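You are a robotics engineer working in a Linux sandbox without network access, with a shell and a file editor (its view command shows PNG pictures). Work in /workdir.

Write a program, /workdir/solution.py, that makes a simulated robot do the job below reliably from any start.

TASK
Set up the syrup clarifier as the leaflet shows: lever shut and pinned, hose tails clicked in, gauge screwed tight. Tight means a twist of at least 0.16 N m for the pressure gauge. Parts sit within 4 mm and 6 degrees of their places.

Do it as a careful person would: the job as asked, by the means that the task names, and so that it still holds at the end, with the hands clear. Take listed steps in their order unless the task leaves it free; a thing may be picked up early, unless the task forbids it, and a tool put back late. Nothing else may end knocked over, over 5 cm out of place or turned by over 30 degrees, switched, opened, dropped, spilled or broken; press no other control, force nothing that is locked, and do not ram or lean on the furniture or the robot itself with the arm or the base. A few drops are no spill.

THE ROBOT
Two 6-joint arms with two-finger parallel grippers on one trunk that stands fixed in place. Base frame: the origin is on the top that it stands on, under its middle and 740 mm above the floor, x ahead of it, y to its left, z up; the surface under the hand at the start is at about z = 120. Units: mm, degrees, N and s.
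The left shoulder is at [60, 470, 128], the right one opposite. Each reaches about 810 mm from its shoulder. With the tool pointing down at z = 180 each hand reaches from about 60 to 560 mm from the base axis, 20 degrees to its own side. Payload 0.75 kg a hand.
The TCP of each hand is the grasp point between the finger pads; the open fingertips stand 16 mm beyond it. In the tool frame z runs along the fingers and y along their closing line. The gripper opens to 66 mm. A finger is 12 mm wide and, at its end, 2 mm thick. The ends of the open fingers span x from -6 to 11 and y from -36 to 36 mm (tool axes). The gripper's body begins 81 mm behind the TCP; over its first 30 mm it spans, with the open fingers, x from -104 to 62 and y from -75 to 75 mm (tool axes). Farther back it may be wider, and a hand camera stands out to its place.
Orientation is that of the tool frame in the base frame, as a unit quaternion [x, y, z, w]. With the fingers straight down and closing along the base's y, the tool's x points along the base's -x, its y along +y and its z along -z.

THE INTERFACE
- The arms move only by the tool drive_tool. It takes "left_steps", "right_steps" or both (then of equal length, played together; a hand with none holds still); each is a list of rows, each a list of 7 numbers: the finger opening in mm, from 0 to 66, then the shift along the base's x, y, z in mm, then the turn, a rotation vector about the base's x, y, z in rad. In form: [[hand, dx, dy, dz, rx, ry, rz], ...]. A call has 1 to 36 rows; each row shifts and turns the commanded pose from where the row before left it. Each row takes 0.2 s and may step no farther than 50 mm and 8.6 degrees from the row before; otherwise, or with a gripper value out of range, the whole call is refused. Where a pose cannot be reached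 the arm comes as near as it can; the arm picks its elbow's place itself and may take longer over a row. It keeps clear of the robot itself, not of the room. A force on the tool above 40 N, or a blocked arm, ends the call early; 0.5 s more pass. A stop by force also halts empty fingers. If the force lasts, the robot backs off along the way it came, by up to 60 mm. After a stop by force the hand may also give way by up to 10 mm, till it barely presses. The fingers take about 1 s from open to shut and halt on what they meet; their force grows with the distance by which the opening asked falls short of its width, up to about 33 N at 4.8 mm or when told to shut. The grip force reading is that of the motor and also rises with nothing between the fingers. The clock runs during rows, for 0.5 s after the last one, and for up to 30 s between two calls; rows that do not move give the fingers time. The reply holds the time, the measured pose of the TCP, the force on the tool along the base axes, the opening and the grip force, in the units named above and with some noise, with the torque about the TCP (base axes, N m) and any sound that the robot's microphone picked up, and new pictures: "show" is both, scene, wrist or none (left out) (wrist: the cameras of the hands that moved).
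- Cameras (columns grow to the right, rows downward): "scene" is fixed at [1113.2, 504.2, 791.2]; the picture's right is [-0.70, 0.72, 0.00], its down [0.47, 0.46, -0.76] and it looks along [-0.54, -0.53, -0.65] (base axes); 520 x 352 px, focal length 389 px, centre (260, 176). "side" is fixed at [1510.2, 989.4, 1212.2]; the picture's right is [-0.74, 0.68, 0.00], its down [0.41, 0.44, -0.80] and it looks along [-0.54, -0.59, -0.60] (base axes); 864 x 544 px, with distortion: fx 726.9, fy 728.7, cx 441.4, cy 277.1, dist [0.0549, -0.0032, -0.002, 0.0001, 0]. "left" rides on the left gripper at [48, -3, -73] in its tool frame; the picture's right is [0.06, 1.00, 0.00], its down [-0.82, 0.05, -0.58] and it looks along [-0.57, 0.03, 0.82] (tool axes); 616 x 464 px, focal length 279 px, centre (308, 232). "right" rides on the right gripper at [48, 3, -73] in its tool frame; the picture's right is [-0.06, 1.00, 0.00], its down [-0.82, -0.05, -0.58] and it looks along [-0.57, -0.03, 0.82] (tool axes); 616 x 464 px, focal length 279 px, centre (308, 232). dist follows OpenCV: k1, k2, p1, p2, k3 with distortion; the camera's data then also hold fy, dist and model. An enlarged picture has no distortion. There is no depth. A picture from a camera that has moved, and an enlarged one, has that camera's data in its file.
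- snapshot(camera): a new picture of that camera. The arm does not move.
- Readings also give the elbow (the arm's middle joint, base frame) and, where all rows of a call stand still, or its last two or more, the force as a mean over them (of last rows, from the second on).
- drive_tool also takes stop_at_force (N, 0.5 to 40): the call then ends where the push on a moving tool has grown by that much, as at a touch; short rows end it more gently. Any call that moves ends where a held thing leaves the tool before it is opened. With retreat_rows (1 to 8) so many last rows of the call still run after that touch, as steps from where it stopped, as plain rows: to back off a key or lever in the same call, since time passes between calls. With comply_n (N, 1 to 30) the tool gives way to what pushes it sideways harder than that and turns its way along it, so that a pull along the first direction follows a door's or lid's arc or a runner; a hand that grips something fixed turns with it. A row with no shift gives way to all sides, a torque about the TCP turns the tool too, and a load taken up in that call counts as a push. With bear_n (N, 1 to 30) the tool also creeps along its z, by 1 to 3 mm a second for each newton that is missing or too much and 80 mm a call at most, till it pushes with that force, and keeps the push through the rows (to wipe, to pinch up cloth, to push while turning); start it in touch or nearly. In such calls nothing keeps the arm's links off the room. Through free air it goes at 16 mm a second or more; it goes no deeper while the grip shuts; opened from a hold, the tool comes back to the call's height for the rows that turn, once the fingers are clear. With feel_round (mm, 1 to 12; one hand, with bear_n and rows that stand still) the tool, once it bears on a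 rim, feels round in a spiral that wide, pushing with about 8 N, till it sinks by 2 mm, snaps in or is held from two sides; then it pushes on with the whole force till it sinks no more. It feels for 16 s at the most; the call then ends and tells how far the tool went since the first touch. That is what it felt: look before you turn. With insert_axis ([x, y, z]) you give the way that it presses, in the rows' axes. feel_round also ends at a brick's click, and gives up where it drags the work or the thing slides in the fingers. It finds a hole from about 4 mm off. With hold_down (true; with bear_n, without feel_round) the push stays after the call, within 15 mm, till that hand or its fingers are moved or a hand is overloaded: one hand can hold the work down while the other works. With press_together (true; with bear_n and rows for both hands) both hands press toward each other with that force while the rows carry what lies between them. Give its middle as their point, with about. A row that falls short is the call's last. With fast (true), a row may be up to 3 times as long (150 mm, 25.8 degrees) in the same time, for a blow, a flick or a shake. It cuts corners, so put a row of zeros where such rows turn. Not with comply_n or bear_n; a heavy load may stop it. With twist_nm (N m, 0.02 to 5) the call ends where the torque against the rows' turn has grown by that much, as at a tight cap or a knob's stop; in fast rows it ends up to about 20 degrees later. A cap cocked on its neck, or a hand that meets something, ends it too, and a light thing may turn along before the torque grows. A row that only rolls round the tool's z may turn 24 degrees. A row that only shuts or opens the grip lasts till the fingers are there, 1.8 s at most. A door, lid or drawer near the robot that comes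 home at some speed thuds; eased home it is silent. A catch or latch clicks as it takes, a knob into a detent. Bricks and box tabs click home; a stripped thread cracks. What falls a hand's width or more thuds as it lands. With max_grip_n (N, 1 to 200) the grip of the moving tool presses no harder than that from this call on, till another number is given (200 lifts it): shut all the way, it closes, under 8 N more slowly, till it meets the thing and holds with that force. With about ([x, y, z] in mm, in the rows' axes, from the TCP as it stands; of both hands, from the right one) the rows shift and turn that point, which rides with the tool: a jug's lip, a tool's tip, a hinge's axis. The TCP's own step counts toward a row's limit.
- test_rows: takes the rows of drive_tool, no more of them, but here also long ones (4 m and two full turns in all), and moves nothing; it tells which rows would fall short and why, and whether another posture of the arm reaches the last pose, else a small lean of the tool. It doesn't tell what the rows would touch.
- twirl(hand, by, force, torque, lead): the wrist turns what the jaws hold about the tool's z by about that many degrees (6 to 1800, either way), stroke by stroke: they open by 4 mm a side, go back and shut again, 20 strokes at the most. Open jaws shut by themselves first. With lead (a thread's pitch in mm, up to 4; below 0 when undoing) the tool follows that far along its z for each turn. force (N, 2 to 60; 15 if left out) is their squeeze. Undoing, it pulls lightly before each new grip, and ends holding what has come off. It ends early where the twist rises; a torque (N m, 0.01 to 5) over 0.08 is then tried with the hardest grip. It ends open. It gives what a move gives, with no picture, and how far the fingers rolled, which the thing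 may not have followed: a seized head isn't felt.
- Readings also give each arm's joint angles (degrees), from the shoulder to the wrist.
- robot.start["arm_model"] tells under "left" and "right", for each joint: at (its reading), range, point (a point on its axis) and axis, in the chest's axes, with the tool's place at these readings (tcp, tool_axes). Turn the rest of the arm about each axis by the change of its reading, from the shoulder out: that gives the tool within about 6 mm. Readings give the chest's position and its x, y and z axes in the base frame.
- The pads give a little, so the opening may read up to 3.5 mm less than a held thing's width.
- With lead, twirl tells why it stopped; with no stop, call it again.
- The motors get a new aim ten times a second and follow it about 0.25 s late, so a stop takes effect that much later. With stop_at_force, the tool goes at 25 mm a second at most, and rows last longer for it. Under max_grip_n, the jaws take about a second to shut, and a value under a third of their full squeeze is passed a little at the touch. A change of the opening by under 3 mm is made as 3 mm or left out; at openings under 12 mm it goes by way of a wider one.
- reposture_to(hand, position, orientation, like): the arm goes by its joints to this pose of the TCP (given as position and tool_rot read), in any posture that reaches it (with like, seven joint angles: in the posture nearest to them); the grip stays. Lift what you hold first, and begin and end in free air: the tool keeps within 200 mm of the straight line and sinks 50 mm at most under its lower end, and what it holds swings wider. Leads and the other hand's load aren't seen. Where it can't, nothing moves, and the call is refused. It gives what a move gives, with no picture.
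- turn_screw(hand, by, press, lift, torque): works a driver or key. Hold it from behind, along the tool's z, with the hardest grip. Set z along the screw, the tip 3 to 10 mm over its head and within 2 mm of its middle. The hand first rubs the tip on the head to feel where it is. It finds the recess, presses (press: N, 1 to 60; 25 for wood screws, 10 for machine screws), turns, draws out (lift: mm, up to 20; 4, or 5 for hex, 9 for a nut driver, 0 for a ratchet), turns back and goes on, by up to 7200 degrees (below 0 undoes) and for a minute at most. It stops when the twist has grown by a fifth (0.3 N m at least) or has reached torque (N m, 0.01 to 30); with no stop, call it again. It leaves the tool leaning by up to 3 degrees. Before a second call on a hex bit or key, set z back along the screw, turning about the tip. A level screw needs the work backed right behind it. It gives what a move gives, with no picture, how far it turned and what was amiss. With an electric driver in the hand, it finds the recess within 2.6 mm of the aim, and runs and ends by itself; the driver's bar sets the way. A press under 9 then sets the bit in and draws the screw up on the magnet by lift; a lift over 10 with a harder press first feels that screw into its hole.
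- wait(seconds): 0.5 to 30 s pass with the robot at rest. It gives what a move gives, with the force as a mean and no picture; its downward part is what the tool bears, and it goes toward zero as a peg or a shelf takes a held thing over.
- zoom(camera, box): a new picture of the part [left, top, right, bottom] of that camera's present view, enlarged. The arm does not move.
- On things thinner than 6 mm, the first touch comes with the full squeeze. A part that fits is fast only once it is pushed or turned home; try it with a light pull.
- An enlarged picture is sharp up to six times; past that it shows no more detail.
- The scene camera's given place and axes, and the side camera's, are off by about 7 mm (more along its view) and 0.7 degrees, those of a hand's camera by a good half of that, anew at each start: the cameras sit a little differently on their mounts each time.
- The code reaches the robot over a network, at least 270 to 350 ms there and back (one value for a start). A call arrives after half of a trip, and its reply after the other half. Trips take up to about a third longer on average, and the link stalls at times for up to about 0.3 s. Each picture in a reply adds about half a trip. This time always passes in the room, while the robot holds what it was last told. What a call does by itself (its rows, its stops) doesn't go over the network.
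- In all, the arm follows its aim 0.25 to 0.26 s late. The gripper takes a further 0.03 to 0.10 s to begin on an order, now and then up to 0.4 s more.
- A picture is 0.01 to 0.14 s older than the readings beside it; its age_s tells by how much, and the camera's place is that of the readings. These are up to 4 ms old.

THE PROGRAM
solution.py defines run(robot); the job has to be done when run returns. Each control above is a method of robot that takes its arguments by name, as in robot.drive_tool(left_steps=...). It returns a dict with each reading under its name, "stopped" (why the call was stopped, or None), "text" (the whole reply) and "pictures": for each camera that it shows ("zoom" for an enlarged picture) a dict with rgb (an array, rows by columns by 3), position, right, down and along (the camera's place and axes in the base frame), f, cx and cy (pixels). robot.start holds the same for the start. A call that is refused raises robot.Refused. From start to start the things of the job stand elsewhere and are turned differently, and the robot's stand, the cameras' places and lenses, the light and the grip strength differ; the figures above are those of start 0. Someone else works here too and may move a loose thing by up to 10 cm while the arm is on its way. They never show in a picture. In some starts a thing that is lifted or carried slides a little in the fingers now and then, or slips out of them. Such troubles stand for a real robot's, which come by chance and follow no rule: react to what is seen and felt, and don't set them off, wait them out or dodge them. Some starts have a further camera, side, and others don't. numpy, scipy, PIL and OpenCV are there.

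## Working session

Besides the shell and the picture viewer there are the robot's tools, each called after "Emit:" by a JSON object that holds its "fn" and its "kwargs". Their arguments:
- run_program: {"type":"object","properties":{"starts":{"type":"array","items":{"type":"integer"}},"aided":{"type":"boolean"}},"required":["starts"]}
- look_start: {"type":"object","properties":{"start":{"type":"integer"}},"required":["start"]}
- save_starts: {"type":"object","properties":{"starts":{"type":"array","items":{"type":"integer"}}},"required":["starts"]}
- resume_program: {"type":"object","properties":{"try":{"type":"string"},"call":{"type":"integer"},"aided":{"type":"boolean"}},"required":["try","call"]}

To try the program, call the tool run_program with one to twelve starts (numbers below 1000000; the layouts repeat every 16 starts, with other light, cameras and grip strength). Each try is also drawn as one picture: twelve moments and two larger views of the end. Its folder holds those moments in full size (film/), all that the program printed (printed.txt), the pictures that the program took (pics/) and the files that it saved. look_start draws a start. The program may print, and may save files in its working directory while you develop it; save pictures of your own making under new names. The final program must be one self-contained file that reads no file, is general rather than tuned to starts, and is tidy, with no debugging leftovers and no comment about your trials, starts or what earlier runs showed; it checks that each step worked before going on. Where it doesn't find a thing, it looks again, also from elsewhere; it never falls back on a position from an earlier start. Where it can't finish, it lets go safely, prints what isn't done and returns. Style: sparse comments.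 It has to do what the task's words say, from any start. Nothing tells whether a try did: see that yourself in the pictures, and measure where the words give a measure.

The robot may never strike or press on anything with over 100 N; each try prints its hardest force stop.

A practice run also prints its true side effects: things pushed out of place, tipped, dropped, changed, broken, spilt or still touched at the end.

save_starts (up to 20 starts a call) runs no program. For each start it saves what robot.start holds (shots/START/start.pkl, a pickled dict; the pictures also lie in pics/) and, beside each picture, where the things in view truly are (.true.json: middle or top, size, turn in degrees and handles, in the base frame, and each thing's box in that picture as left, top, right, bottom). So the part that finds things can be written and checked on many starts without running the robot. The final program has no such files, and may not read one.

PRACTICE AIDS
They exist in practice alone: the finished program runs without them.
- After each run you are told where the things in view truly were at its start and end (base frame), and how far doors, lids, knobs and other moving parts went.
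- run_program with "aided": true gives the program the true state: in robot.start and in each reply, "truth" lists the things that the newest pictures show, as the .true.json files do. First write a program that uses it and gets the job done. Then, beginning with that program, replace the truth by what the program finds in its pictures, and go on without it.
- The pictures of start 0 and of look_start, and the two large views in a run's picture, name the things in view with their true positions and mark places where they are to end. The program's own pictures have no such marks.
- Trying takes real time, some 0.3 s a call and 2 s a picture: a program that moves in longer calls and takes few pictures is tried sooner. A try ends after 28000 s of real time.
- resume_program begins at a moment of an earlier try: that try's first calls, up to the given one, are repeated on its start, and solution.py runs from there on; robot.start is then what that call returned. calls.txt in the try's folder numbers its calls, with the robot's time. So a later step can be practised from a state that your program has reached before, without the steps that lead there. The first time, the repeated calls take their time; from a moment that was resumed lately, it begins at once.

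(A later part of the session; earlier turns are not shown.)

```bash
cd /workdir && cat src/c_vision.py src/d_arms.py
```

```text
# ---------------------------------------------------------------- pictures


class View:
    """A picture with the pose of its camera."""

    def __init__(self, camera, picture):
        self.camera, self.rgb = camera, np.asarray(picture['rgb'])
        self.image = cv2.GaussianBlur(self.rgb.astype(np.float32), (0, 0), 0.7)
        self.image *= np.clip(120 / self.image.mean(), 0.8, 2.0)
        self.f, self.centre = picture['f'], np.array([picture['cx'], picture['cy']]) - 0.5
        self.size = np.array(self.rgb.shape[1::-1])
        self.given = at(*picture['position'])
        axes = np.stack([picture['right'], picture['down'], picture['along']], 1)
        self.given[:3, :3] = Rotation.from_matrix(axes).as_matrix()
        self.pose, self.hands = self.given, []

    def project(self, points):
        X = apply(inv(self.pose), points)
        return X[..., :2] / np.maximum(X[..., 2:], 1) * self.f + self.centre

    def shows(self, points, others=()):
        u = self.project(points)
        ok = ((u > 3) & (u < self.size - 4)).all(1)
        for shape, T, margin in [(*o, 0.8) for o in self.hands] + [(*o, -0.4) for o in others]:
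            if ok.any():
                U = inv(T)
                ok[ok] = ~shape.hides(apply(U, self.pose[:3, 3]), apply(U, points[ok]), margin)
        return ok

    def outline(self, shape, T, others=()):
        """The shape's edge points that this view shows, with their pixels and normals."""
        i = shape.visible(apply(inv(T), self.pose[:3, 3]))
        i = i[self.shows(apply(T, shape.points[i]), others)]
        points = apply(T, shape.points[i])
        u = self.project(points)
        t = self.project(apply(T, shape.points[i] + 0.1 * shape.along[i])) - u
        ok = norm(t) * norm(points - self.pose[:3, 3]) / self.f > 0.02
        t = t[ok] / norm(t[ok])[:, None]
        return i[ok], u[ok], np.c_[-t[:, 1], t[:, 0]]

    def edges(self, u, normal, radius):
        """For each pixel, how far along its normal the likeliest edge lies, and its weight."""
        step = 0.5 if radius < 8 else 1.0
        s = np.arange(-radius - 1, radius + 1.01, step)
        profile = 0
        for k in (-1.5, 0, 1.5):
            grid = (u[:, None] + normal[:, None] * s[:, None] + normal[:, None, ::-1] * (k, -k)).astype(np.float32)
            profile = profile + cv2.remap(self.image, grid, None, cv2.INTER_LINEAR, borderMode=cv2.BORDER_REPLICATE)
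        k = int(1 / step)
        s, g = s[k:-k], norm(profile[:, 2 * k:] - profile[:, :-2 * k]) / 3
        peak = np.zeros(g.shape, bool)
        peak[:, 1:-1] = (g[:, 1:-1] >= g[:, :-2]) & (g[:, 1:-1] > g[:, 2:])
        score = np.where(peak & (g > 10), g / (g + 25) * np.exp(-0.5 * (s / (0.6 * radius)) ** 2), 0)
        i, j = np.arange(len(u)), np.clip(score.argmax(1), 1, len(s) - 2)
        a, b, c = g[i, j - 1], g[i, j], g[i, j + 1]
        offset = s[j] + step * np.clip(0.5 * (a - c) / np.minimum(a - 2 * b + c, -1e-6), -0.5, 0.5)
        return offset, np.where(score[i, j] > 0, b / (b + 25), 0)

    def slopes(self, T, points, normal):
        """How each point moves along its normal under a small twist of the shape."""
        V = inv(self.pose) @ T
        X = apply(V, points)
        g = (np.c_[normal, -(normal * X[:, :2]).sum(1) / X[:, 2]] * self.f / X[:, 2:]) @ V[:3, :3]
        return np.c_[g, np.radians(np.cross(points, g))]

    def level(self, z, xs, ys):
        """The picture laid on the plane at height z."""
        X, Y = np.meshgrid(xs, ys, indexing='ij')
        u = self.project(np.stack([X, Y, np.full(X.shape, z)], -1)).astype(np.float32)
        return cv2.remap(self.image, u, None, cv2.INTER_LINEAR, borderMode=cv2.BORDER_REPLICATE)


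def colour_score(image, colour):
    r, g, b = np.moveaxis(image, -1, 0)
    total = r + g + b + 30
    score = {'red': lambda: ((r - np.maximum(g, b)) / total - 0.15) / 0.15,
             'blue': lambda: ((b - np.maximum(r, g)) / total - 0.08) / 0.12,
             'yellow': lambda: ((np.minimum(r, g) - b) / total - 0.1) / 0.1,
             'green': lambda: ((g - np.maximum(r, b)) / total - 0.06) / 0.08,
             'white': lambda: (image.min(-1) / (image.max(-1) + 10) - 0.7) / 0.12 * (total > 360),
             'black': lambda: (110 - image.max(-1)) / 45}[colour]()
    return np.clip(score, 0, 1).astype(np.float32)


def edge_scores(image):
    """How clearly an edge of each of twelve directions passes each pixel."""
    gx, gy = (cv2.Sobel(image, cv2.CV_32F, *d) / 4 for d in ((1, 0), (0, 1)))
    a, b, c = (gx * gx).sum(2), (gy * gy).sum(2), (gx * gy).sum(2)
    strength, angle = np.sqrt(a + b), 0.5 * np.arctan2(2 * c, a - b)
    scores = []
    for k in range(12):
        e = (strength / (strength + 25) * np.abs(np.cos(angle - k * np.pi / 12)) ** 16).astype(np.float32)
        e = cv2.GaussianBlur(cv2.dilate(e, np.ones((3, 3))), (0, 0), 1.0)
        scores.append(e - 0.7 * cv2.GaussianBlur(e, (0, 0), 6))
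    return scores


def direction_bin(nx, ny):
    return np.round(np.arctan2(ny, nx) / (np.pi / 12)).astype(int) % 12


def some(indices, count):
    return np.random.RandomState(0).permutation(indices)[:count]


def search(shape, view, region, stances, cell=2.0, count=1):
    """The likeliest poses in the region (x0, x1, y0, y1) of the table, by edges and colours."""
    eye = view.pose[:3, 3] - (np.mean(region[:2]), np.mean(region[2:]), 0)
    marks = {}
    for p in shape.pieces:
        if p.colour:
            corners = np.r_[p.low, p.high]
            marks.setdefault(p.colour, []).extend(0.5 * (corners[::1 + len(corners) // 9] + corners.mean(0)))
    pad, pitch = int(max(norm(apply(T, shape.skin)[:, :2]).max() for T in stances[:4]) / cell) + 16, 4 * cell
    xs, ys = (np.arange(a - pad * cell, b + pad * cell, cell) for a, b in (region[:2], region[2:]))
    nx, ny = len(xs) - 2 * pad, len(ys) - 2 * pad
    maps = {}

    def layer(z, kind):
        if (z, kind) not in maps:
            image = view.level(z, xs, ys)
            if isinstance(kind, str):
                maps[z, kind] = cv2.blur(colour_score(image, kind), (3, 3))
            else:
                maps.update({(z, k): e for k, e in enumerate(edge_scores(image))})
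        return maps[z, kind]

    found = []
    for T in stances:
        i = some(shape.visible(apply(inv(T), eye)), 250)
        points, along = apply(T, shape.points[i]), shape.along[i] @ T[:3, :3].T
        along = along - (points - eye) * along[:, 2:] / (points - eye)[:, 2:]
        groups = [(points, direction_bin(along[:, 0], -along[:, 1]), 3.0 / len(i))]
        groups += [(apply(T, m), [c] * len(m), 1.0 / len(m) / len(marks)) for c, m in marks.items()]
        score = np.zeros((nx, ny), np.float32)
        for points, kinds, weight in groups:
            zs = pitch * np.round(points[:, 2:] / pitch)
            cells = np.round((points + (points - eye) * (zs - points[:, 2:]) / (points - eye)[:, 2:]) / cell).astype(int)
            part = np.zeros_like(score)
            for (i, j, _), z, kind in zip(np.clip(cells + pad, 0, 2 * pad), zs[:, 0], kinds):
                part += layer(z, kind)[i:i + nx, j:j + ny]
            score += weight * part
        i, j = np.unravel_index(score.argmax(), score.shape)
        found.append((float(score[i, j]), at(xs[i + pad], ys[j + pad]) @ T))
    best = []
    for score, T in sorted(found, key=lambda f: -f[0]):
        if len(best) < count and all(norm(untwist(inv(U) @ T)) > 20 for _, U in best):
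            best.append((score, T))
    return best


def align(shape, T, view, spread, others=(), reach=40, count=3):
    """First matches in one view: outlines of poses drawn from the spread are slid over the picture."""
    i, u, normal = view.outline(shape, T, others)
    if len(i) < 12:
        return [T]
    k = some(len(i), 300)
    points, u, bins = shape.points[i[k]], u[k], direction_bin(normal[k, 0], normal[k, 1])
    maps, matches = [np.pad(e, reach + 80) for e in edge_scores(view.image)], []
    for x in np.random.RandomState(0).multivariate_normal(np.zeros(6), spread, 48) * np.linspace(0, 1, 48)[:, None] ** 0.5:
        v = view.project(apply(T @ twist(x), points))
        v = np.clip(v + (u - v).mean(0), -79, view.size + 78)
        score = sum(maps[b][y:y + 2 * reach + 1, x:x + 2 * reach + 1] for (x, y), b in zip(v.round().astype(int) + 80, bins))
        y, x = np.unravel_index(score.argmax(), score.shape)
        matches.append((score[y, x], v + (x - reach, y - reach)))
    chosen, poses, prior = [], [], np.linalg.inv(spread)
    for _, v in sorted(matches, key=lambda m: -m[0]):
        if len(chosen) < count and all(norm(v - w).mean() > 7 for w in chosen):
            chosen.append(v)
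            U = T
            for _ in range(4):
                miss = (v - view.project(apply(U, points))).T.ravel()
                J = np.concatenate([view.slopes(U, points, np.tile(e, (len(points), 1))) for e in np.eye(2)])
                U = U @ twist(np.linalg.solve(J.T @ J / len(J) + prior, J.T @ miss / len(J) - prior @ untwist(inv(T) @ U)))
            poses.append(U)
    return poses


def fit(shape, T, views, spread, others=(), radii=(8, 6, 4, 3, 2.5)):
    """Refines a pose by the edges in the views. Gives it, the information on it, and the share of edges met."""
    start, prior = T, np.linalg.inv(spread)
    for radius in radii:
        rows = []
        for view in views:
            i, u, normal = view.outline(shape, T, others)
            if len(i):
                rows.append(np.c_[view.slopes(T, shape.points[i], normal), np.stack(view.edges(u, normal, radius), 1)])
        if sum(map(len, rows)) < 12:
            return start, np.zeros((6, 6)), 0.0
        rows = np.concatenate(rows)
        J, miss, weight = rows[:, :6], rows[:, 6], rows[:, 7] / radius ** 2 * 2
        x, sofar = np.zeros(6), untwist(inv(start) @ T)
        for _ in range(5):
            w = weight / (1 + ((miss - J @ x) / (0.3 * radius)) ** 2) ** 2
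            information = J.T @ (J * w[:, None])
            x = np.linalg.solve(information + prior, J.T @ (w * miss) - prior @ sofar)
        T = T @ twist(x)
    return T, information, float(np.mean((np.abs(miss - J @ x) < 0.4 * radii[-1]) & (weight > 0)))


def best_fit(shape, starts, *arguments):
    return max((fit(shape, T, *arguments) for T in starts), key=lambda found: found[2])


def spread_of(*deviations):
    return np.diag(np.square(np.array(deviations, float)))


# ---------------------------------------------------------------- arms

SHOULDERS = {'left': np.array([60.0, 470.0, 128.0]), 'right': np.array([60.0, -470.0, 128.0])}
UPPER_ARM, CRANK, FOREARM = np.hypot(300, 60), np.degrees(np.arctan2(60, 300)), 300.0
STIFFNESS = np.array([80, 255, 227, 60, 60, 10.5])


class Trouble(Exception):
    """A step did not work."""


def forearm(side, q):
    return at(*SHOULDERS[side]) @ rz(q[0]) @ ry(q[1]) @ at(60, 0, 300) @ ry(q[2])


def forward(side, q):
    return forearm(side, q) @ at(z=FOREARM) @ rz(q[3]) @ ry(q[4]) @ rz(q[5]) @ at(z=200)


def inverse(side, T):
    w = T[:3, 3] - 200 * T[:3, 2] - SHOULDERS[side]
    bend = np.arccos(np.clip((w @ w - UPPER_ARM ** 2 - FOREARM ** 2) / (2 * UPPER_ARM * FOREARM), -1, 1))
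    lift = np.arctan2(norm(w[:2]), w[2]) - np.arctan2(FOREARM * np.sin(bend), UPPER_ARM + FOREARM * np.cos(bend))
    q = [bearing(w), np.degrees(lift) - CRANK, np.degrees(bend) + CRANK]
    M = (rz(q[0]) @ ry(q[1] + q[2])).T[:3, :3] @ T[:3, :3]
    return np.array(q + [bearing(M[:2, 2]), tilt_of(M), bearing((-M[2, 0], M[2, 1]))])


def strain(side, T):
    """Zero for an easy posture, one at the limit of what the arm should do."""
    q = inverse(side, T)
    reach = norm(T[:3, 3] - 200 * T[:3, 2] - SHOULDERS[side])
    spans = [(reach, 545, 592), (-reach, -280, -200), (q[1], 50, 65), (abs(q[3]), 80, 150),
             (q[4], 100, 120), (-q[4], -30, -14), (abs(q[5]), 140, 168)]
    return max(0, *((value - easy) / (limit - easy) for value, easy, limit in spans))


class Calibration:
    """A Kalman filter over the joints' offsets, the cameras' mounts and the places of the large things."""
    PARTS = {'left': slice(0, 6), 'left camera': slice(6, 12), 'right': slice(12, 18), 'right camera': slice(18, 24),
             'scene camera': slice(24, 30), 'press': slice(30, 33), 'rack': slice(33, 36), 'tray': slice(36, 39)}

    def __init__(self, start):
        arm = [1.2, 0.6, 0.7, 2, 2, 2.5] + [4, 4, 5, 0.45, 0.45, 0.45]
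        self.x, self.P = np.zeros(39), spread_of(*arm, *arm, 8, 8, 14, 0.8, 0.8, 0.8, *[1] * 9)
        self.mounts = {s: inv(read_pose(start, s)) @ View(s, start['pictures'][s]).given for s in SHOULDERS}

    def __getitem__(self, name):
        return self.x[self.PARTS[name]]

    def tool(self, view, x):
        q = inverse(view.camera, view.given @ inv(self.mounts[view.camera]))
        return forward(view.camera, q + x[self.PARTS[view.camera]])

    def camera(self, view, x):
        base = self.tool(view, x) @ self.mounts[view.camera] if view.camera in SHOULDERS else view.given
        return base @ twist(x[self.PARTS[view.camera + ' camera']])

    def seen(self, view, name, x):
        return inv(self.camera(view, x)) @ (self.tool(view, x) if name == 'fingers' else flat(*x[self.PARTS[name]]))

    def loosen(self, name, mm, degrees, place=None):
        k = self.PARTS[name]
        self.P[k, k] += spread_of(mm, mm, degrees)
        if place is not None:
            self.x[k] = place[0, 3], place[1, 3], yaw_of(place)

    def slopes(self, view, name):
        back = inv(self.seen(view, name, self.x))
        return np.array([untwist(back @ self.seen(view, name, self.x + e)) for e in np.eye(39) * 0.01]).T / 0.01

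    def spread(self, view, name):
        J = self.slopes(view, name)
        return J @ self.P @ J.T + spread_of(0.5, 0.5, 0.5, 0.15, 0.15, 0.15)

    def update(self, view, name, seen, information):
        """Takes in a pose seen from a camera; a large surprise means that the thing was moved."""
        noise = np.linalg.inv(information + 1e-4 * np.eye(6)) + spread_of(0.45, 0.45, 0.45, 0.13, 0.13, 0.1)
        J, miss = self.slopes(view, name), untwist(inv(self.seen(view, name, self.x)) @ seen)
        surprise = lambda: miss @ np.linalg.solve(J @ self.P @ J.T + noise, miss)
        if surprise() > 25 and name != 'fingers':
            self.loosen(name, 3, 1)
        if surprise() > 60:
            return False
        start = self.x
        for _ in range(2):
            J, miss = self.slopes(view, name), untwist(inv(self.seen(view, name, self.x)) @ seen)
            gain = self.P @ J.T @ np.linalg.inv(J @ self.P @ J.T + noise)
            self.x = start + gain @ (miss + J @ (self.x - start))
        rest = np.eye(39) - gain @ J
        self.P = rest @ self.P @ rest.T + gain @ noise @ gain.T
        return True


def read_pose(readings, side):
    T = at(*readings[side + '_position'])
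    T[:3, :3] = Rotation.from_quat(readings[side + '_tool_rot']).as_matrix()
    return T


class Arm:
    """One arm, in true poses: it allows for the joints' offsets, play and sag."""

    def __init__(self, cell, side):
        self.cell, self.side = cell, side
        self.command, self.opening, self.load, self.held = at(), 66.0, None, 0.0
        self.halt()

    @property
    def joints(self):
        return inverse(self.side, read_pose(self.cell.readings, self.side)) + self.cell.calibration[self.side]

    @property
    def pose(self):
        return forward(self.side, self.joints)

    @property
    def width(self):
        return self.cell.readings[self.side + '_width']

    @property
    def force(self):
        return np.array(self.cell.readings[self.side + '_ft_force'])

    def radial(self, point):
        return bearing(np.asarray(point)[:2] - SHOULDERS[self.side][:2])

    def step(self, q):
        self.play = np.clip(self.play + (q - self.aim) / 0.15, -1, 1)
        self.aim = q
        out = norm((apply(forward(self.side, q), (0, 0, -110)) - SHOULDERS[self.side])[:2]) / 600
        play = np.array([0.12, 0.2 + 0.6 * out, 0.3, 0.2, 0.2, 0.2])
        sag = np.array([0, 1.5 * out - 0.15, 0.45, 0, 0, 0])
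        T = forward(self.side, q - self.cell.calibration[self.side] + play * self.play - sag + self.trim)
        step = np.r_[T[:3, 3] - self.command[:3, 3], np.radians(untwist(T @ inv(self.command))[3:])]
        self.command = T
        return step

    def lead(self, force, point=(0, 0, 10)):
        """How far the command has to lie beyond the joints for that point of the tool to push with this force."""
        here = apply(forward(self.side, self.aim), point)
        torque = [(apply(forward(self.side, self.aim + e), point) - here) @ force for e in np.eye(6) * 0.01]
        return np.clip(np.degrees(np.array(torque) / np.radians(0.01) / 1000 / STIFFNESS), -5, 5)

    def halt(self):
        self.aim, self.play, self.trim, self.adrift = self.joints, np.zeros(6), np.zeros(6), True
        self.step(self.aim)

    def anchor(self):
        """Rows are relative and a stop shifts their base; in free air this makes the command known again."""
        self.cell.call('reposture_to', hand=self.side, position=self.command[:3, 3].tolist(),
                       orientation=Rotation.from_matrix(self.command[:3, :3]).as_quat().tolist())
        self.adrift = False

    def line(self, T, step=10.0, start=None):
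        start = forward(self.side, self.aim) if start is None else start
        x = untwist(inv(start) @ T)
        n = int(max(norm(x[:3]), norm(x[3:]) * 5) / step) + 1
        return [inverse(self.side, start @ twist(x * (i + 1) / n)) for i in range(n)]

    def sweep(self, corners, step=28.0):
        """Joint waypoints through the corners, slower at both ends."""
        fine = np.concatenate([np.linspace(a, b, 16)[1:] for a, b in zip(corners, corners[1:])])
        fine = np.r_[corners[:1], fine]
        poses = [forward(self.side, q) for q in fine]
        steps = [untwist(inv(a) @ b) for a, b in zip(poses, poses[1:])]
        way = np.r_[0, np.cumsum([max(norm(x[:3]), norm(x[3:]) * 4.5) + 1e-6 for x in steps])]
        weights = np.ones(int(way[-1] / step) + 2)
        weights[[0, -1]] = 0.5
        marks = np.cumsum(weights) / weights.sum() * way[-1]
        return list(np.stack([np.interp(marks, way, fine[:, j]) for j in range(6)], 1))

    def move(self, T, step=10.0, **options):
        return self.cell.drive({self: self.line(T, step)}, **options)

    def settle(self, T, point=(0, 0, 10), within=0.8, tries=4):
        """Trims the command till the given point of the tool lies where the pose T puts it."""
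        goal = inverse(self.side, T)
        for _ in range(tries):
            miss = goal - self.joints
            if norm(apply(T, point) - apply(self.pose, point)) < within and np.abs(miss).max() < 1.0:
                break
            way = np.where(np.abs(miss) > (0.04, 0.15, 0.15, 0.15, 0.15, 0.15), np.sign(miss), self.play)
            self.trim += np.clip(0.8 * miss, -3, 3)
            self.aim, self.play = goal, way
            self.cell.drive({self: [goal]})
        return norm(apply(T, point) - apply(self.pose, point))

    def grip(self, opening, **options):
        self.cell.grip({self: opening}, **options)
        return self.width
```

```bash
cd /workdir && cat src/e_cell.py src/f_loose.py
```

```text
# ---------------------------------------------------------------- the robot and what it knows of the table

REGIONS = {'press': (340, 720, -240, 200), 'rack': (340, 720, -540, -140), 'tray': (320, 740, 140, 540)}
UPRIGHT = [rz(yaw) for yaw in range(0, 360, 4)]
PARKED = {'left': at(300, 480, 290) @ leaning(0, 5), 'right': at(300, -450, 290) @ leaning(0, 5)}


class Cell:
    def __init__(self, robot):
        self.robot, self.readings = robot, dict(robot.start)
        self.calibration = Calibration(robot.start)
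        self.scene = View('scene', robot.start['pictures']['scene'])
        self.left, self.right = Arm(self, 'left'), Arm(self, 'right')
        self.shapes, self.sounds = {}, []
        # Each part: its shape, what carries it (None for the table) and its pose there.
        self.parts = {'press': (PRESS, 'press', at()), 'rack': (RACK, 'rack', at()), 'tray': (TRAY, 'tray', at()),
                      'lever': (LEVER, 'press', at(*PIVOT) @ rz(LEVER_OPEN)), 'gauge': (GAUGE, 'tray', TRAY_SEATS['gauge'])}
        self.parts.update({c: (TAILS[c], 'tray', TRAY_SEATS[c]) for c in SOCKETS}, pan=(PAN, 'lost', at()), pin=(PIN, 'lost', at()))
        self.parts.update({f'{kind} {i}': (PLATES[kind], 'rack', rack_slot(i)) for i, kind in enumerate(RACKED)})

    def call(self, tool, **arguments):
        reply = getattr(self.robot, tool)(**arguments)
        self.readings.update(reply)
        if reply.get('heard'):
            self.sounds.append(reply['heard'])
        for arm in (self.left, self.right):
            if reply.get('stopped'):
                arm.halt()
            if arm.load and arm.width < arm.held - 2.5:
                name, arm.load = arm.load, None
                self.put(name, 'lost')
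                raise Trouble(f'the {name} has slipped out of the fingers')
        return reply

    def drive(self, ways, **options):
        """Plays joint waypoints for one arm or both. Gives why it was stopped, if it was."""
        rows = []
        for i in range(max(map(len, ways.values()))):
            steps = np.array([arm.step(way[min(i, len(way) - 1)]) for arm, way in ways.items()])
            parts = int(max(norm(steps[:, :3]).max() / 45, norm(steps[:, 3:]).max() / 0.14)) + 1
            rows += [steps / parts] * parts
        for first in range(0, len(rows), 36):
            steps = {arm.side + '_steps': [[arm.opening, *row[k].tolist()] for row in rows[first:first + 36]] for k, arm in enumerate(ways)}
            stopped = self.call('drive_tool', **steps, **options)['stopped']
            if stopped:
                return stopped
        return None

    def grip(self, openings, **options):
        for arm, opening in openings.items():
            arm.opening = float(opening)
        self.call('drive_tool', **{arm.side + '_steps': [[arm.opening, 0, 0, 0, 0, 0, 0]] * 2 for arm in openings}, **options)

    def relax(self, *arms):
        """Takes the command back to where the arms are, so that they press on nothing."""
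        ways = {arm: np.linspace(arm.aim + arm.trim, arm.joints, 4)[1:] for arm in arms}
        for arm in arms:
            arm.trim = np.zeros(6)
        self.drive(ways)

    def frame(self, name):
        if name in SHOULDERS:
            return getattr(self, name).pose
        return at() if name in (None, 'lost') else flat(*self.calibration[name])

    def where(self, name):
        _, carrier, T = self.parts[name]
        return self.frame(carrier) @ T

    def put(self, name, carrier, T=None):
        T = self.where(name) if T is None else T
        self.parts[name] = (self.parts[name][0], carrier, inv(self.frame(carrier)) @ T)

    def hand(self, width):
        key = 2 * round(width / 2)
        if key not in self.shapes:
            self.shapes[key] = hand_shape(key)
        return self.shapes[key]

    def whole(self, carrier):
        """One shape for a large thing with all that it carries."""
        on = [(shape, T) for shape, c, T in self.parts.values() if c == carrier]
        key = (carrier, b''.join(T.tobytes() for _, T in on))
        if key not in self.shapes:
            self.shapes[key] = Shape([p for shape, T in on for p in moved(T, shape.pieces)])
        return self.shapes[key]

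    def things(self, *but):
        return [(shape, self.where(name)) for name, (shape, carrier, _) in self.parts.items()
                if name not in but and carrier not in (*but, 'lost')]

    def obstacles(self, arm, *but):
        other = self.right if arm is self.left else self.left
        return self.things(arm.side, *but) + [(self.hand(other.width), other.pose)]

    def room(self, arm, T, obstacles, width=None, limit=25.0):
        gap = clearance(self.hand(arm.opening if width is None else width), T, obstacles, limit)
        for shape, carrier, U in self.parts.values():
            if carrier == arm.side:
                gap = clearance(shape, T @ U, obstacles, gap)
        return clearance(FOREARM_SHAPE, forearm(arm.side, inverse(arm.side, T)), obstacles, gap)

    # -------- moving

    def travel(self, arm, T, opening=None):
        """Goes to the pose by the lowest way that keeps clear of everything."""
        obstacles, start, goal = self.obstacles(arm), arm.aim, inverse(arm.side, T)
        arm.opening = arm.opening if opening is None else float(opening)
        up = np.array([0, -1.0, 0, 0, 0, 0])
        ends = [self.room(arm, forward(arm.side, q), obstacles, limit=40) for q in (start, goal)]
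        best = (-np.inf, None)
        for a, b in sorted(itertools.product((0, 6, 13, 22), repeat=2), key=sum):
            way = arm.sweep([start] + [q + k * up for q, k in ((start, a), (goal, b)) if k] + [goal])
            spare = np.inf
            for i, q in enumerate(way):
                wanted = min(30, ends[0] + 4 * i - 1, ends[1] + 4 * (len(way) - 2 - i) - 1)
                spare = min(spare, self.room(arm, forward(arm.side, q), obstacles, limit=30) - wanted)
                if spare < best[0]:
                    break
            if spare > best[0]:
                best = spare, way
            if spare >= 0:
                break
        arm.trim = np.zeros(6)
        stopped = self.drive({arm: best[1]})
        if stopped:
            raise Trouble(f'the {arm.side} arm was stopped on its way: {stopped}')
        trace('   travel', arm.side, arm.adrift, arm.pose[:3, 3] - T[:3, 3])
        if arm.adrift or norm(arm.pose[:3, 3] - T[:3, 3]) > 8:
            arm.anchor()
            trace('   anchored', arm.pose[:3, 3] - T[:3, 3])

    def park(self, arm):
        if norm(untwist(inv(arm.pose) @ PARKED[arm.side])) > 40:
            self.travel(arm, PARKED[arm.side])

    # -------- looking

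    def picture(self, camera, target=None, radius=None):
        """A new view, enlarged to a ball of that radius round the target if one is given."""
        arm = getattr(self, camera) if camera in SHOULDERS else None
        zoom = 1
        if target is not None:
            view = self.scene if arm is None else View(camera, self.robot.start['pictures'][camera])
            view.pose = self.calibration.camera(view, self.calibration.x) if arm is None else self.eye(arm, arm.pose)
            zoom = min(6.0, view.size[1] * norm(target - view.pose[:3, 3]) / view.f / (2 * radius))
        if zoom > 1.2:
            half = view.size / zoom / 2
            u = np.clip(view.project(target), half, view.size - half)
            view = View(camera, self.call('zoom', camera=camera, box=np.r_[u - half, u + half].tolist())['pictures']['zoom'])
        else:
            view = View(camera, self.call('snapshot', camera=camera)['pictures'][camera])
        view.pose = self.calibration.camera(view, self.calibration.x)
        view.hands = [(self.hand(a.width), a.pose) for a in (self.left, self.right) if a is not arm]
        if arm:
            view.hands.append((Shape(self.hand(arm.width).pieces[5:], 20), self.calibration.tool(view, self.calibration.x)))
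        return view

    def eye(self, arm, T):
        return T @ self.calibration.mounts[arm.side] @ twist(self.calibration[arm.side + ' camera'])

    def replace(self, view):
        """Brings a view's pose up to date with the calibration."""
        view.pose = self.calibration.camera(view, self.calibration.x)
        if view.camera in SHOULDERS:
            view.hands[-1] = (view.hands[-1][0], self.calibration.tool(view, self.calibration.x))
        return view

    def observe(self, view, name):
        """Finds a large thing near its known place, and learns from that. Gives whether it was there."""
        shape, T, others = self.whole(name), self.frame(name), self.things(name)
        spread = 4 * self.calibration.spread(self.replace(view), name)
        doubt = np.sqrt(spread.diagonal()[:3].max()) * view.f / norm(T[:3, 3] - view.pose[:3, 3])
        for wide in (True,) if doubt > 6 else (False, True):
            wider = spread + spread_of(4, 4, 0, 0, 0, 1.5) * wide
            starts = align(shape, T, view, wider, others, int(np.clip(2 * doubt, 28, 75))) if wide else [T]
            U, information, share = best_fit(shape, starts, [view], wider, others)
            U, information, share = fit(shape, U, [view], wider, others) if wide else (U, information, share)
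            trace('observe', name, view.camera, wide, doubt, share, untwist(inv(T) @ U))
            if share > (0.55 if wide else 0.6) and self.calibration.update(view, name, inv(view.pose) @ U, information):
                self.replace(view)
                return True
        return False

    def find(self, name):
        """Looks for a large thing all over its part of the table."""
        x0, x1, y0, y1 = REGIONS[name]
        view = self.picture('scene', np.array([(x0 + x1) / 2, (y0 + y1) / 2, 60]), 250)
        for score, T in search(self.whole(name), view, REGIONS[name], UPRIGHT, count=2):
            self.calibration.loosen(name, 6, 3, T)
            trace('find', name, score, self.calibration[name])
            if self.observe(view, name):
                return True
        return False

    def look(self, camera, name):
        """Checks on a large thing that was touched, or may have been moved."""
        view = self.picture(camera)
        for _ in range(3):
            before = self.calibration[name].copy()
            self.calibration.loosen(name, 2, 1)
            if not self.observe(view, name):
                self.relocate(name)
            elif norm((self.calibration[name] - before) * (1, 1, 2)) < 1.5:
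                break
        return view

    def relocate(self, name):
        """Finds a large thing again that may have moved."""
        self.calibration.loosen(name, 4, 2)
        middle = apply(self.frame(name), self.whole(name).middle)
        if not (self.observe(self.picture('scene', middle, 190), name) or self.find(name)):
            raise Trouble(f'the {name} is not to be seen')

    def outlooks(self, arm, target, distance, tilts=(10, 25, 40, 55), turns=(-40, -20, 0, 20, 40), rolls=(0, 70, -70, 150, -150),
                 above=13):
        """Tool poses from which the hand's camera has the target so many degrees above its middle."""
        for tilt, aside, roll in itertools.product(tilts, turns, rolls):
            T = leaning(arm.radial(target) + aside, tilt, roll)
            T = at(*(target - apply(self.eye(arm, T), rx(above)[:3, 2] * distance))) @ T
            if strain(arm.side, T) < 1:
                yield T

    def watch(self, arm, points, distance, direction, avoid=(), gap=25, above=16, unlike=()):
        """Brings the hand's camera to where it sees the points, as nearly along the direction as it can, unlike earlier views."""
        points, direction = np.array(points, float), np.array(direction, float) / norm(direction)
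        target, obstacles = points.mean(0), self.obstacles(arm) + list(avoid)
        poses = list(self.outlooks(arm, target, distance, range(-10, 61, 10), range(-75, 76, 15), (0, 50, -50), above))

        def merit(T):
            eye = self.eye(arm, T)[:3, 3]
            alike = sum(max(0, 0.55 - norm(eye - view.pose[:3, 3]) / distance) for view in unlike)
            return (target - eye) @ direction / distance - 4 * alike - 0.1 * strain(arm.side, T) - 0.0003 * abs(inverse(arm.side, T)[5])

        def hidden(T):
            eye = self.eye(arm, T)[:3, 3]
            return np.mean(np.any([s.hides(apply(inv(U), eye), apply(inv(U), points), 0) for s, U in obstacles], 0))

        fair = (T for T in sorted(poses, key=merit, reverse=True) if self.room(arm, T, obstacles, limit=gap) >= gap)
        options = list(itertools.islice(fair, 12))
        if not options:
            raise Trouble(f'the {arm.side} hand finds no place to look from')
        self.travel(arm, max(options, key=lambda T: merit(T) - hidden(T)), None if arm.load else 66)

    def refit(self, name, views, spread, wide=False, radii=(8, 6, 4, 3, 2.5)):
        """Finds a part near its known pose. Gives the share of its edges that were met."""
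        shape, T, others = self.parts[name][0], self.where(name), self.things(name)
        starts = [T] + (align(shape, T, views[0], spread, others) if wide else [])
        U, _, share = best_fit(shape, starts, views, spread, others, radii)
        trace('refit', name, share, untwist(inv(T) @ U))
        if share > 0.4:
            self.put(name, self.parts[name][1], U)
        return share

    def study(self, arm, name, target, count, taken):
        """Looks at a large thing from postures unlike those taken so far."""
        obstacles = self.obstacles(arm)
        poses = [T for T in self.outlooks(arm, target, 250) if self.room(arm, T, obstacles, limit=50) >= 45]
        views = []
        for _ in range(count):
            if not poses:
                break
            novelty = lambda T: min(norm((inverse(arm.side, T) - q) * (2, 2, 1, 1, 1, 0.4)) for q in taken)
            first = lambda T: -abs(inverse(arm.side, T)[5]) - 30 * strain(arm.side, T)
            T = max(poses, key=novelty if taken else first)
            taken.append(inverse(arm.side, T))
            self.travel(arm, T)
            view = self.picture(arm.side)
            if self.observe(view, name):
                views.append(view)
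        return views

    def find_fingers(self, arm):
        view = self.picture(arm.side)
        view.hands = []
        shape, T = finger_ends(arm.width), self.calibration.tool(view, self.calibration.x)
        spread = self.calibration.spread(view, 'fingers')
        T, information, share = best_fit(shape, align(shape, T, view, spread, (), 55), [view], spread)
        trace('fingers', share, untwist(inv(arm.pose) @ T))
        return share > 0.4 and self.calibration.update(view, 'fingers', inv(view.pose) @ T, information * 0.1)

    def survey(self):
        for arm in (self.left, self.right):
            high = at(z=max(0, 330 - arm.pose[2, 3])) @ arm.pose
            self.drive({arm: arm.sweep([arm.aim, inverse(arm.side, high), inverse(arm.side, PARKED[arm.side])])})
            arm.anchor()
            self.find_fingers(arm)
        for name in REGIONS:
            if not self.find(name):
                raise Trouble(f'the {name} is not to be seen')
        view = self.picture('scene', np.array([260, 20, 110.0]), 360)
        stances = [rz(yaw) for yaw in range(50, 132, 2)]
        self.parts['leaflet'] = (LEAFLET, None, search(LEAFLET, view, (120, 360, -220, 240), stances, cell=3)[0][1])
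        for arm, name, middle in ((self.right, 'rack', (0, 0, 90)), (self.left, 'tray', (-40, 0, 20))):
            taken = []
            self.study(arm, name, apply(self.frame(name), middle), 4, taken)
            self.study(arm, 'press', apply(self.frame('press'), (24, -12, 90)), 3, taken)
            self.park(arm)
        spread, others = spread_of(15, 15, 1, 0.3, 0.3, 2), self.things('leaflet')
        T, _, share = best_fit(LEAFLET, align(LEAFLET, self.where('leaflet'), self.replace(view), spread, others), [view], spread, others)
        trace('leaflet', share, untwist(T))
        self.put('leaflet', None, T)


# ---------------------------------------------------------------- finding loose parts

LOOSE_REGION = (330, 720, -140, 560)


def blobs(views, colour, region, heights, others, size, cell):
    """Places where all views that should show it have a patch of the colour and about this size, best first."""
    xs, ys = np.arange(*region[:2], cell), np.arange(*region[2:], cell)
    disc = lambda mm: cv2.getStructuringElement(cv2.MORPH_ELLIPSE, (2 * int(mm / cell / 2) + 1,) * 2)
    scores = []
    for z in heights:
        total, count = 0, 0
        grid = np.stack([*np.meshgrid(xs[::2], ys[::2], indexing='ij'), np.full((len(xs[::2]), len(ys[::2])), z)], -1)
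        for view in views:
            image = view.level(z, xs, ys)
            if colour == 'black':
                patch = np.minimum(cv2.morphologyEx(np.log(image[..., 1] + 10), cv2.MORPH_BLACKHAT, disc(2 * size)), 0.7) / 0.7
                patch *= np.clip((150 - image.max(-1)) / 60, 0, 1)
            else:
                patch = colour_score(image, colour)
            patch = cv2.GaussianBlur(cv2.morphologyEx(patch, cv2.MORPH_OPEN, disc(0.6 * size)), (0, 0), 0.25 * size / cell)
            shown = view.shows(grid.reshape(-1, 3), others).reshape(grid.shape[:2]).astype(np.float32)
            shown = cv2.resize(shown, None, fx=2, fy=2)[:len(xs), :len(ys)]
            total, count = total + shown * np.sqrt(patch), count + shown
        scores.append(total / np.maximum(count + 0.3, 2.3))
    scores, found = np.array(scores), []
    while len(found) < 3 and scores.max() > 0.3:
        k, i, j = np.unravel_index(scores.argmax(), scores.shape)
        found.append((scores.max(), np.array([xs[i], ys[j], heights[k]])))
        scores[:, np.hypot(xs[:, None] - xs[i], ys - ys[j]) < 1.5 * size] = 0
    return found


def scan(shape, poses, views, others, span, count):
    """Slides each pose through a cube, rates it by the edges in all views, and fits the best. Gives a pose and its share of edges."""
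    grid = np.mgrid[-span:span + 0.1:1.25, -span:span + 0.1:1.25, -span:span + 0.1:1.25].reshape(3, -1).T
    middle, layers = np.mean([apply(T, shape.middle) for T in poses], 0), []
    grid = grid[grid[:, 2] + middle[2] > -5]
    for view in views:
        shifts = np.round(view.project(middle + grid) - view.project(middle)).astype(int)
        reach = min(np.abs(shifts).max(), 90)
        layers.append((view, [np.pad(e, reach + 80) for e in edge_scores(view.image)], reach, np.clip(shifts + reach, 0, 2 * reach)))
    found = []
    for T in poses:
        total = np.where(grid[:, 2] + apply(T, shape.skin)[:, 2].min() > -3, 0.0, -9.0)
        for view, maps, reach, shifts in layers:
            _, u, normal = view.outline(shape, T)
            k = some(len(u), 160)
            corners = zip(u[k].round().astype(int) + 80, direction_bin(normal[k, 0], normal[k, 1]))
            if len(k) > 12:
                total += sum(maps[b][y:y + 2 * reach + 1, x:x + 2 * reach + 1] for (x, y), b in corners)[shifts[:, 1], shifts[:, 0]] / len(k)
        found.append((total.max(), at(*grid[total.argmax()]) @ T))
    resting = (T for _, T in sorted(found, key=lambda f: -f[0]) if -5 < clearance(shape, T, others, 9) < 8)
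    fits = [fit(shape, T, views, spread_of(2, 2, 2, 5, 5, 5), others, (6, 5, 4, 3, 2.5)) for T in itertools.islice(resting, count)]
    shown = lambda T: sum(len(v.outline(shape, T, others)[0]) for v in views) / (1 + sum(len(shape.visible(apply(inv(T), v.pose[:3, 3]))) for v in views))
    return max(((T, share * min(1, shown(T) + 0.25)) for T, _, share in fits), key=lambda f: f[1], default=(poses[0], 0.0))


def head_of(shape):
    """The colour, middle and size of a small part's coloured body."""
    piece = [p for p in shape.pieces if p.colour][-1]
    corners = np.r_[piece.low, piece.high]
    return piece.colour, corners.mean(0), np.ptp(corners, axis=0).max()


def guess_small(cell, name, views):
    colour, middle, size = head_of(cell.parts[name][0])
    found = blobs(views, colour, LOOSE_REGION, (9, 20, 33, 48), cell.things(name), size, 2.0)
    trace('blobs', name, *found)
    return [at(*point - middle) for _, point in found]


def resolve_small(cell, name, T, views):
    shape = cell.parts[name][0]
    middle = head_of(shape)[1]
    turns = [rz(yaw) for yaw in range(0, 180, 15)] + [rz(yaw) @ ry(tilt) for yaw in range(0, 360, 8) for tilt in (70, 80, 90, 100, 110)]
    return scan(shape, [at(*apply(T, middle)) @ U @ at(*-middle) for U in turns], views, cell.things(name), 28, 10)


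def guess_pan(cell, name, views):
    others = cell.things(name) + [(Shape([box(-90, 138, -95, 70, 0, 60)], 10), cell.frame('press'))]
    stances = [rz(yaw) @ U for yaw in range(0, 360, 7) for U in (at(), at(z=11), at(z=9) @ ry(14), at(z=9) @ ry(-14))]
    starts = [T for view in views for _, T in search(PAN, view, LOOSE_REGION, stances, 3.0, 6) if clearance(PAN, T, others, 0) > -9]
    found = []
    for T, _, share in sorted((fit(PAN, T, views, spread_of(4, 4, 4, 5, 10, 4), cell.things(name)) for T in starts), key=lambda f: -f[2]):
        if share > 0.3 and all(norm(T[:3, 3] - U[:3, 3]) > 20 for U in found):
            found.append(T)
            trace('pan guess', share, T[:3, 3])
    return found[:3]


def resolve_pan(cell, name, T, views):
    turns = itertools.product((-4, -2, 0, 2, 4, 176, 178, 180, 182, 184), (-8, -4, 0, 4, 8), (-18, -12, -6, 0, 6, 12, 18))
    others = cell.things(name)
    T, _ = scan(PAN, [at(*T[:3, 3]) @ rz(yaw_of(T) + a) @ rx(b) @ ry(c) for a, b, c in turns], views, others, 15, 8)
    ends = [fit(PAN, T @ rz(a), views, spread_of(2, 2, 2, 2, 3, 2), others) for a in (0, 180)]
    tabs = [fit(PAN_TAB, U, views, spread_of(1, 1, 1, 1, 1, 0.3), others + [(PAN, U)], (5, 3, 2.5))[2] for U, _, _ in ends]
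    trace('  tabs', tabs, [e[2] for e in ends])
    T, _, share = ends[int(np.argmax(tabs))]
    return T, share * (max(tabs) > 0.3)


def two_views(cell, target, distance, aside, radius=None):
    views = []
    for a in (-aside, aside):
        direction = rz(cell.left.radial(target) + a)[:3, 0] * 0.6 - (0, 0, 1)
        cell.watch(cell.left, [target], distance, direction, gap=40, unlike=views)
        views.append(cell.picture('left', target if radius else None, radius))
    return views


def seek(cell, name):
    """Finds a loose part: where it was last, else all over the table."""
    shape, carrier, _ = cell.parts[name]
    guess, resolve = (guess_pan, resolve_pan) if name == 'pan' else (guess_small, resolve_small)

    def guesses():
        if carrier != 'lost':
            yield last
        for x in (-50, -190, 90):
            cell.park(cell.left)
            middle = apply(cell.frame('tray'), (x, 0, 20))
            yield from guess(cell, name, [cell.picture('scene', middle, 220)] + two_views(cell, middle, 260, 30))

    last = cell.where(name)
    cell.put(name, 'lost')
    for T in guesses():
        views = two_views(cell, apply(T, shape.middle), 200, 50, 110)
        for U in itertools.chain([T], (U for _ in range(name != 'pan') for U in guess(cell, name, views)[:2])):
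            U, share = resolve(cell, name, U, views)
            trace('seek', name, share, apply(U, shape.middle), yaw_of(U), tilt_of(U))
            shot(f'seek{name}{cell.robot.n}', views[1], [(shape, U)], 1)
            if share > 0.47:
                return cell.put(name, None, U)
    raise Trouble(f'the {name} is not to be found')
```

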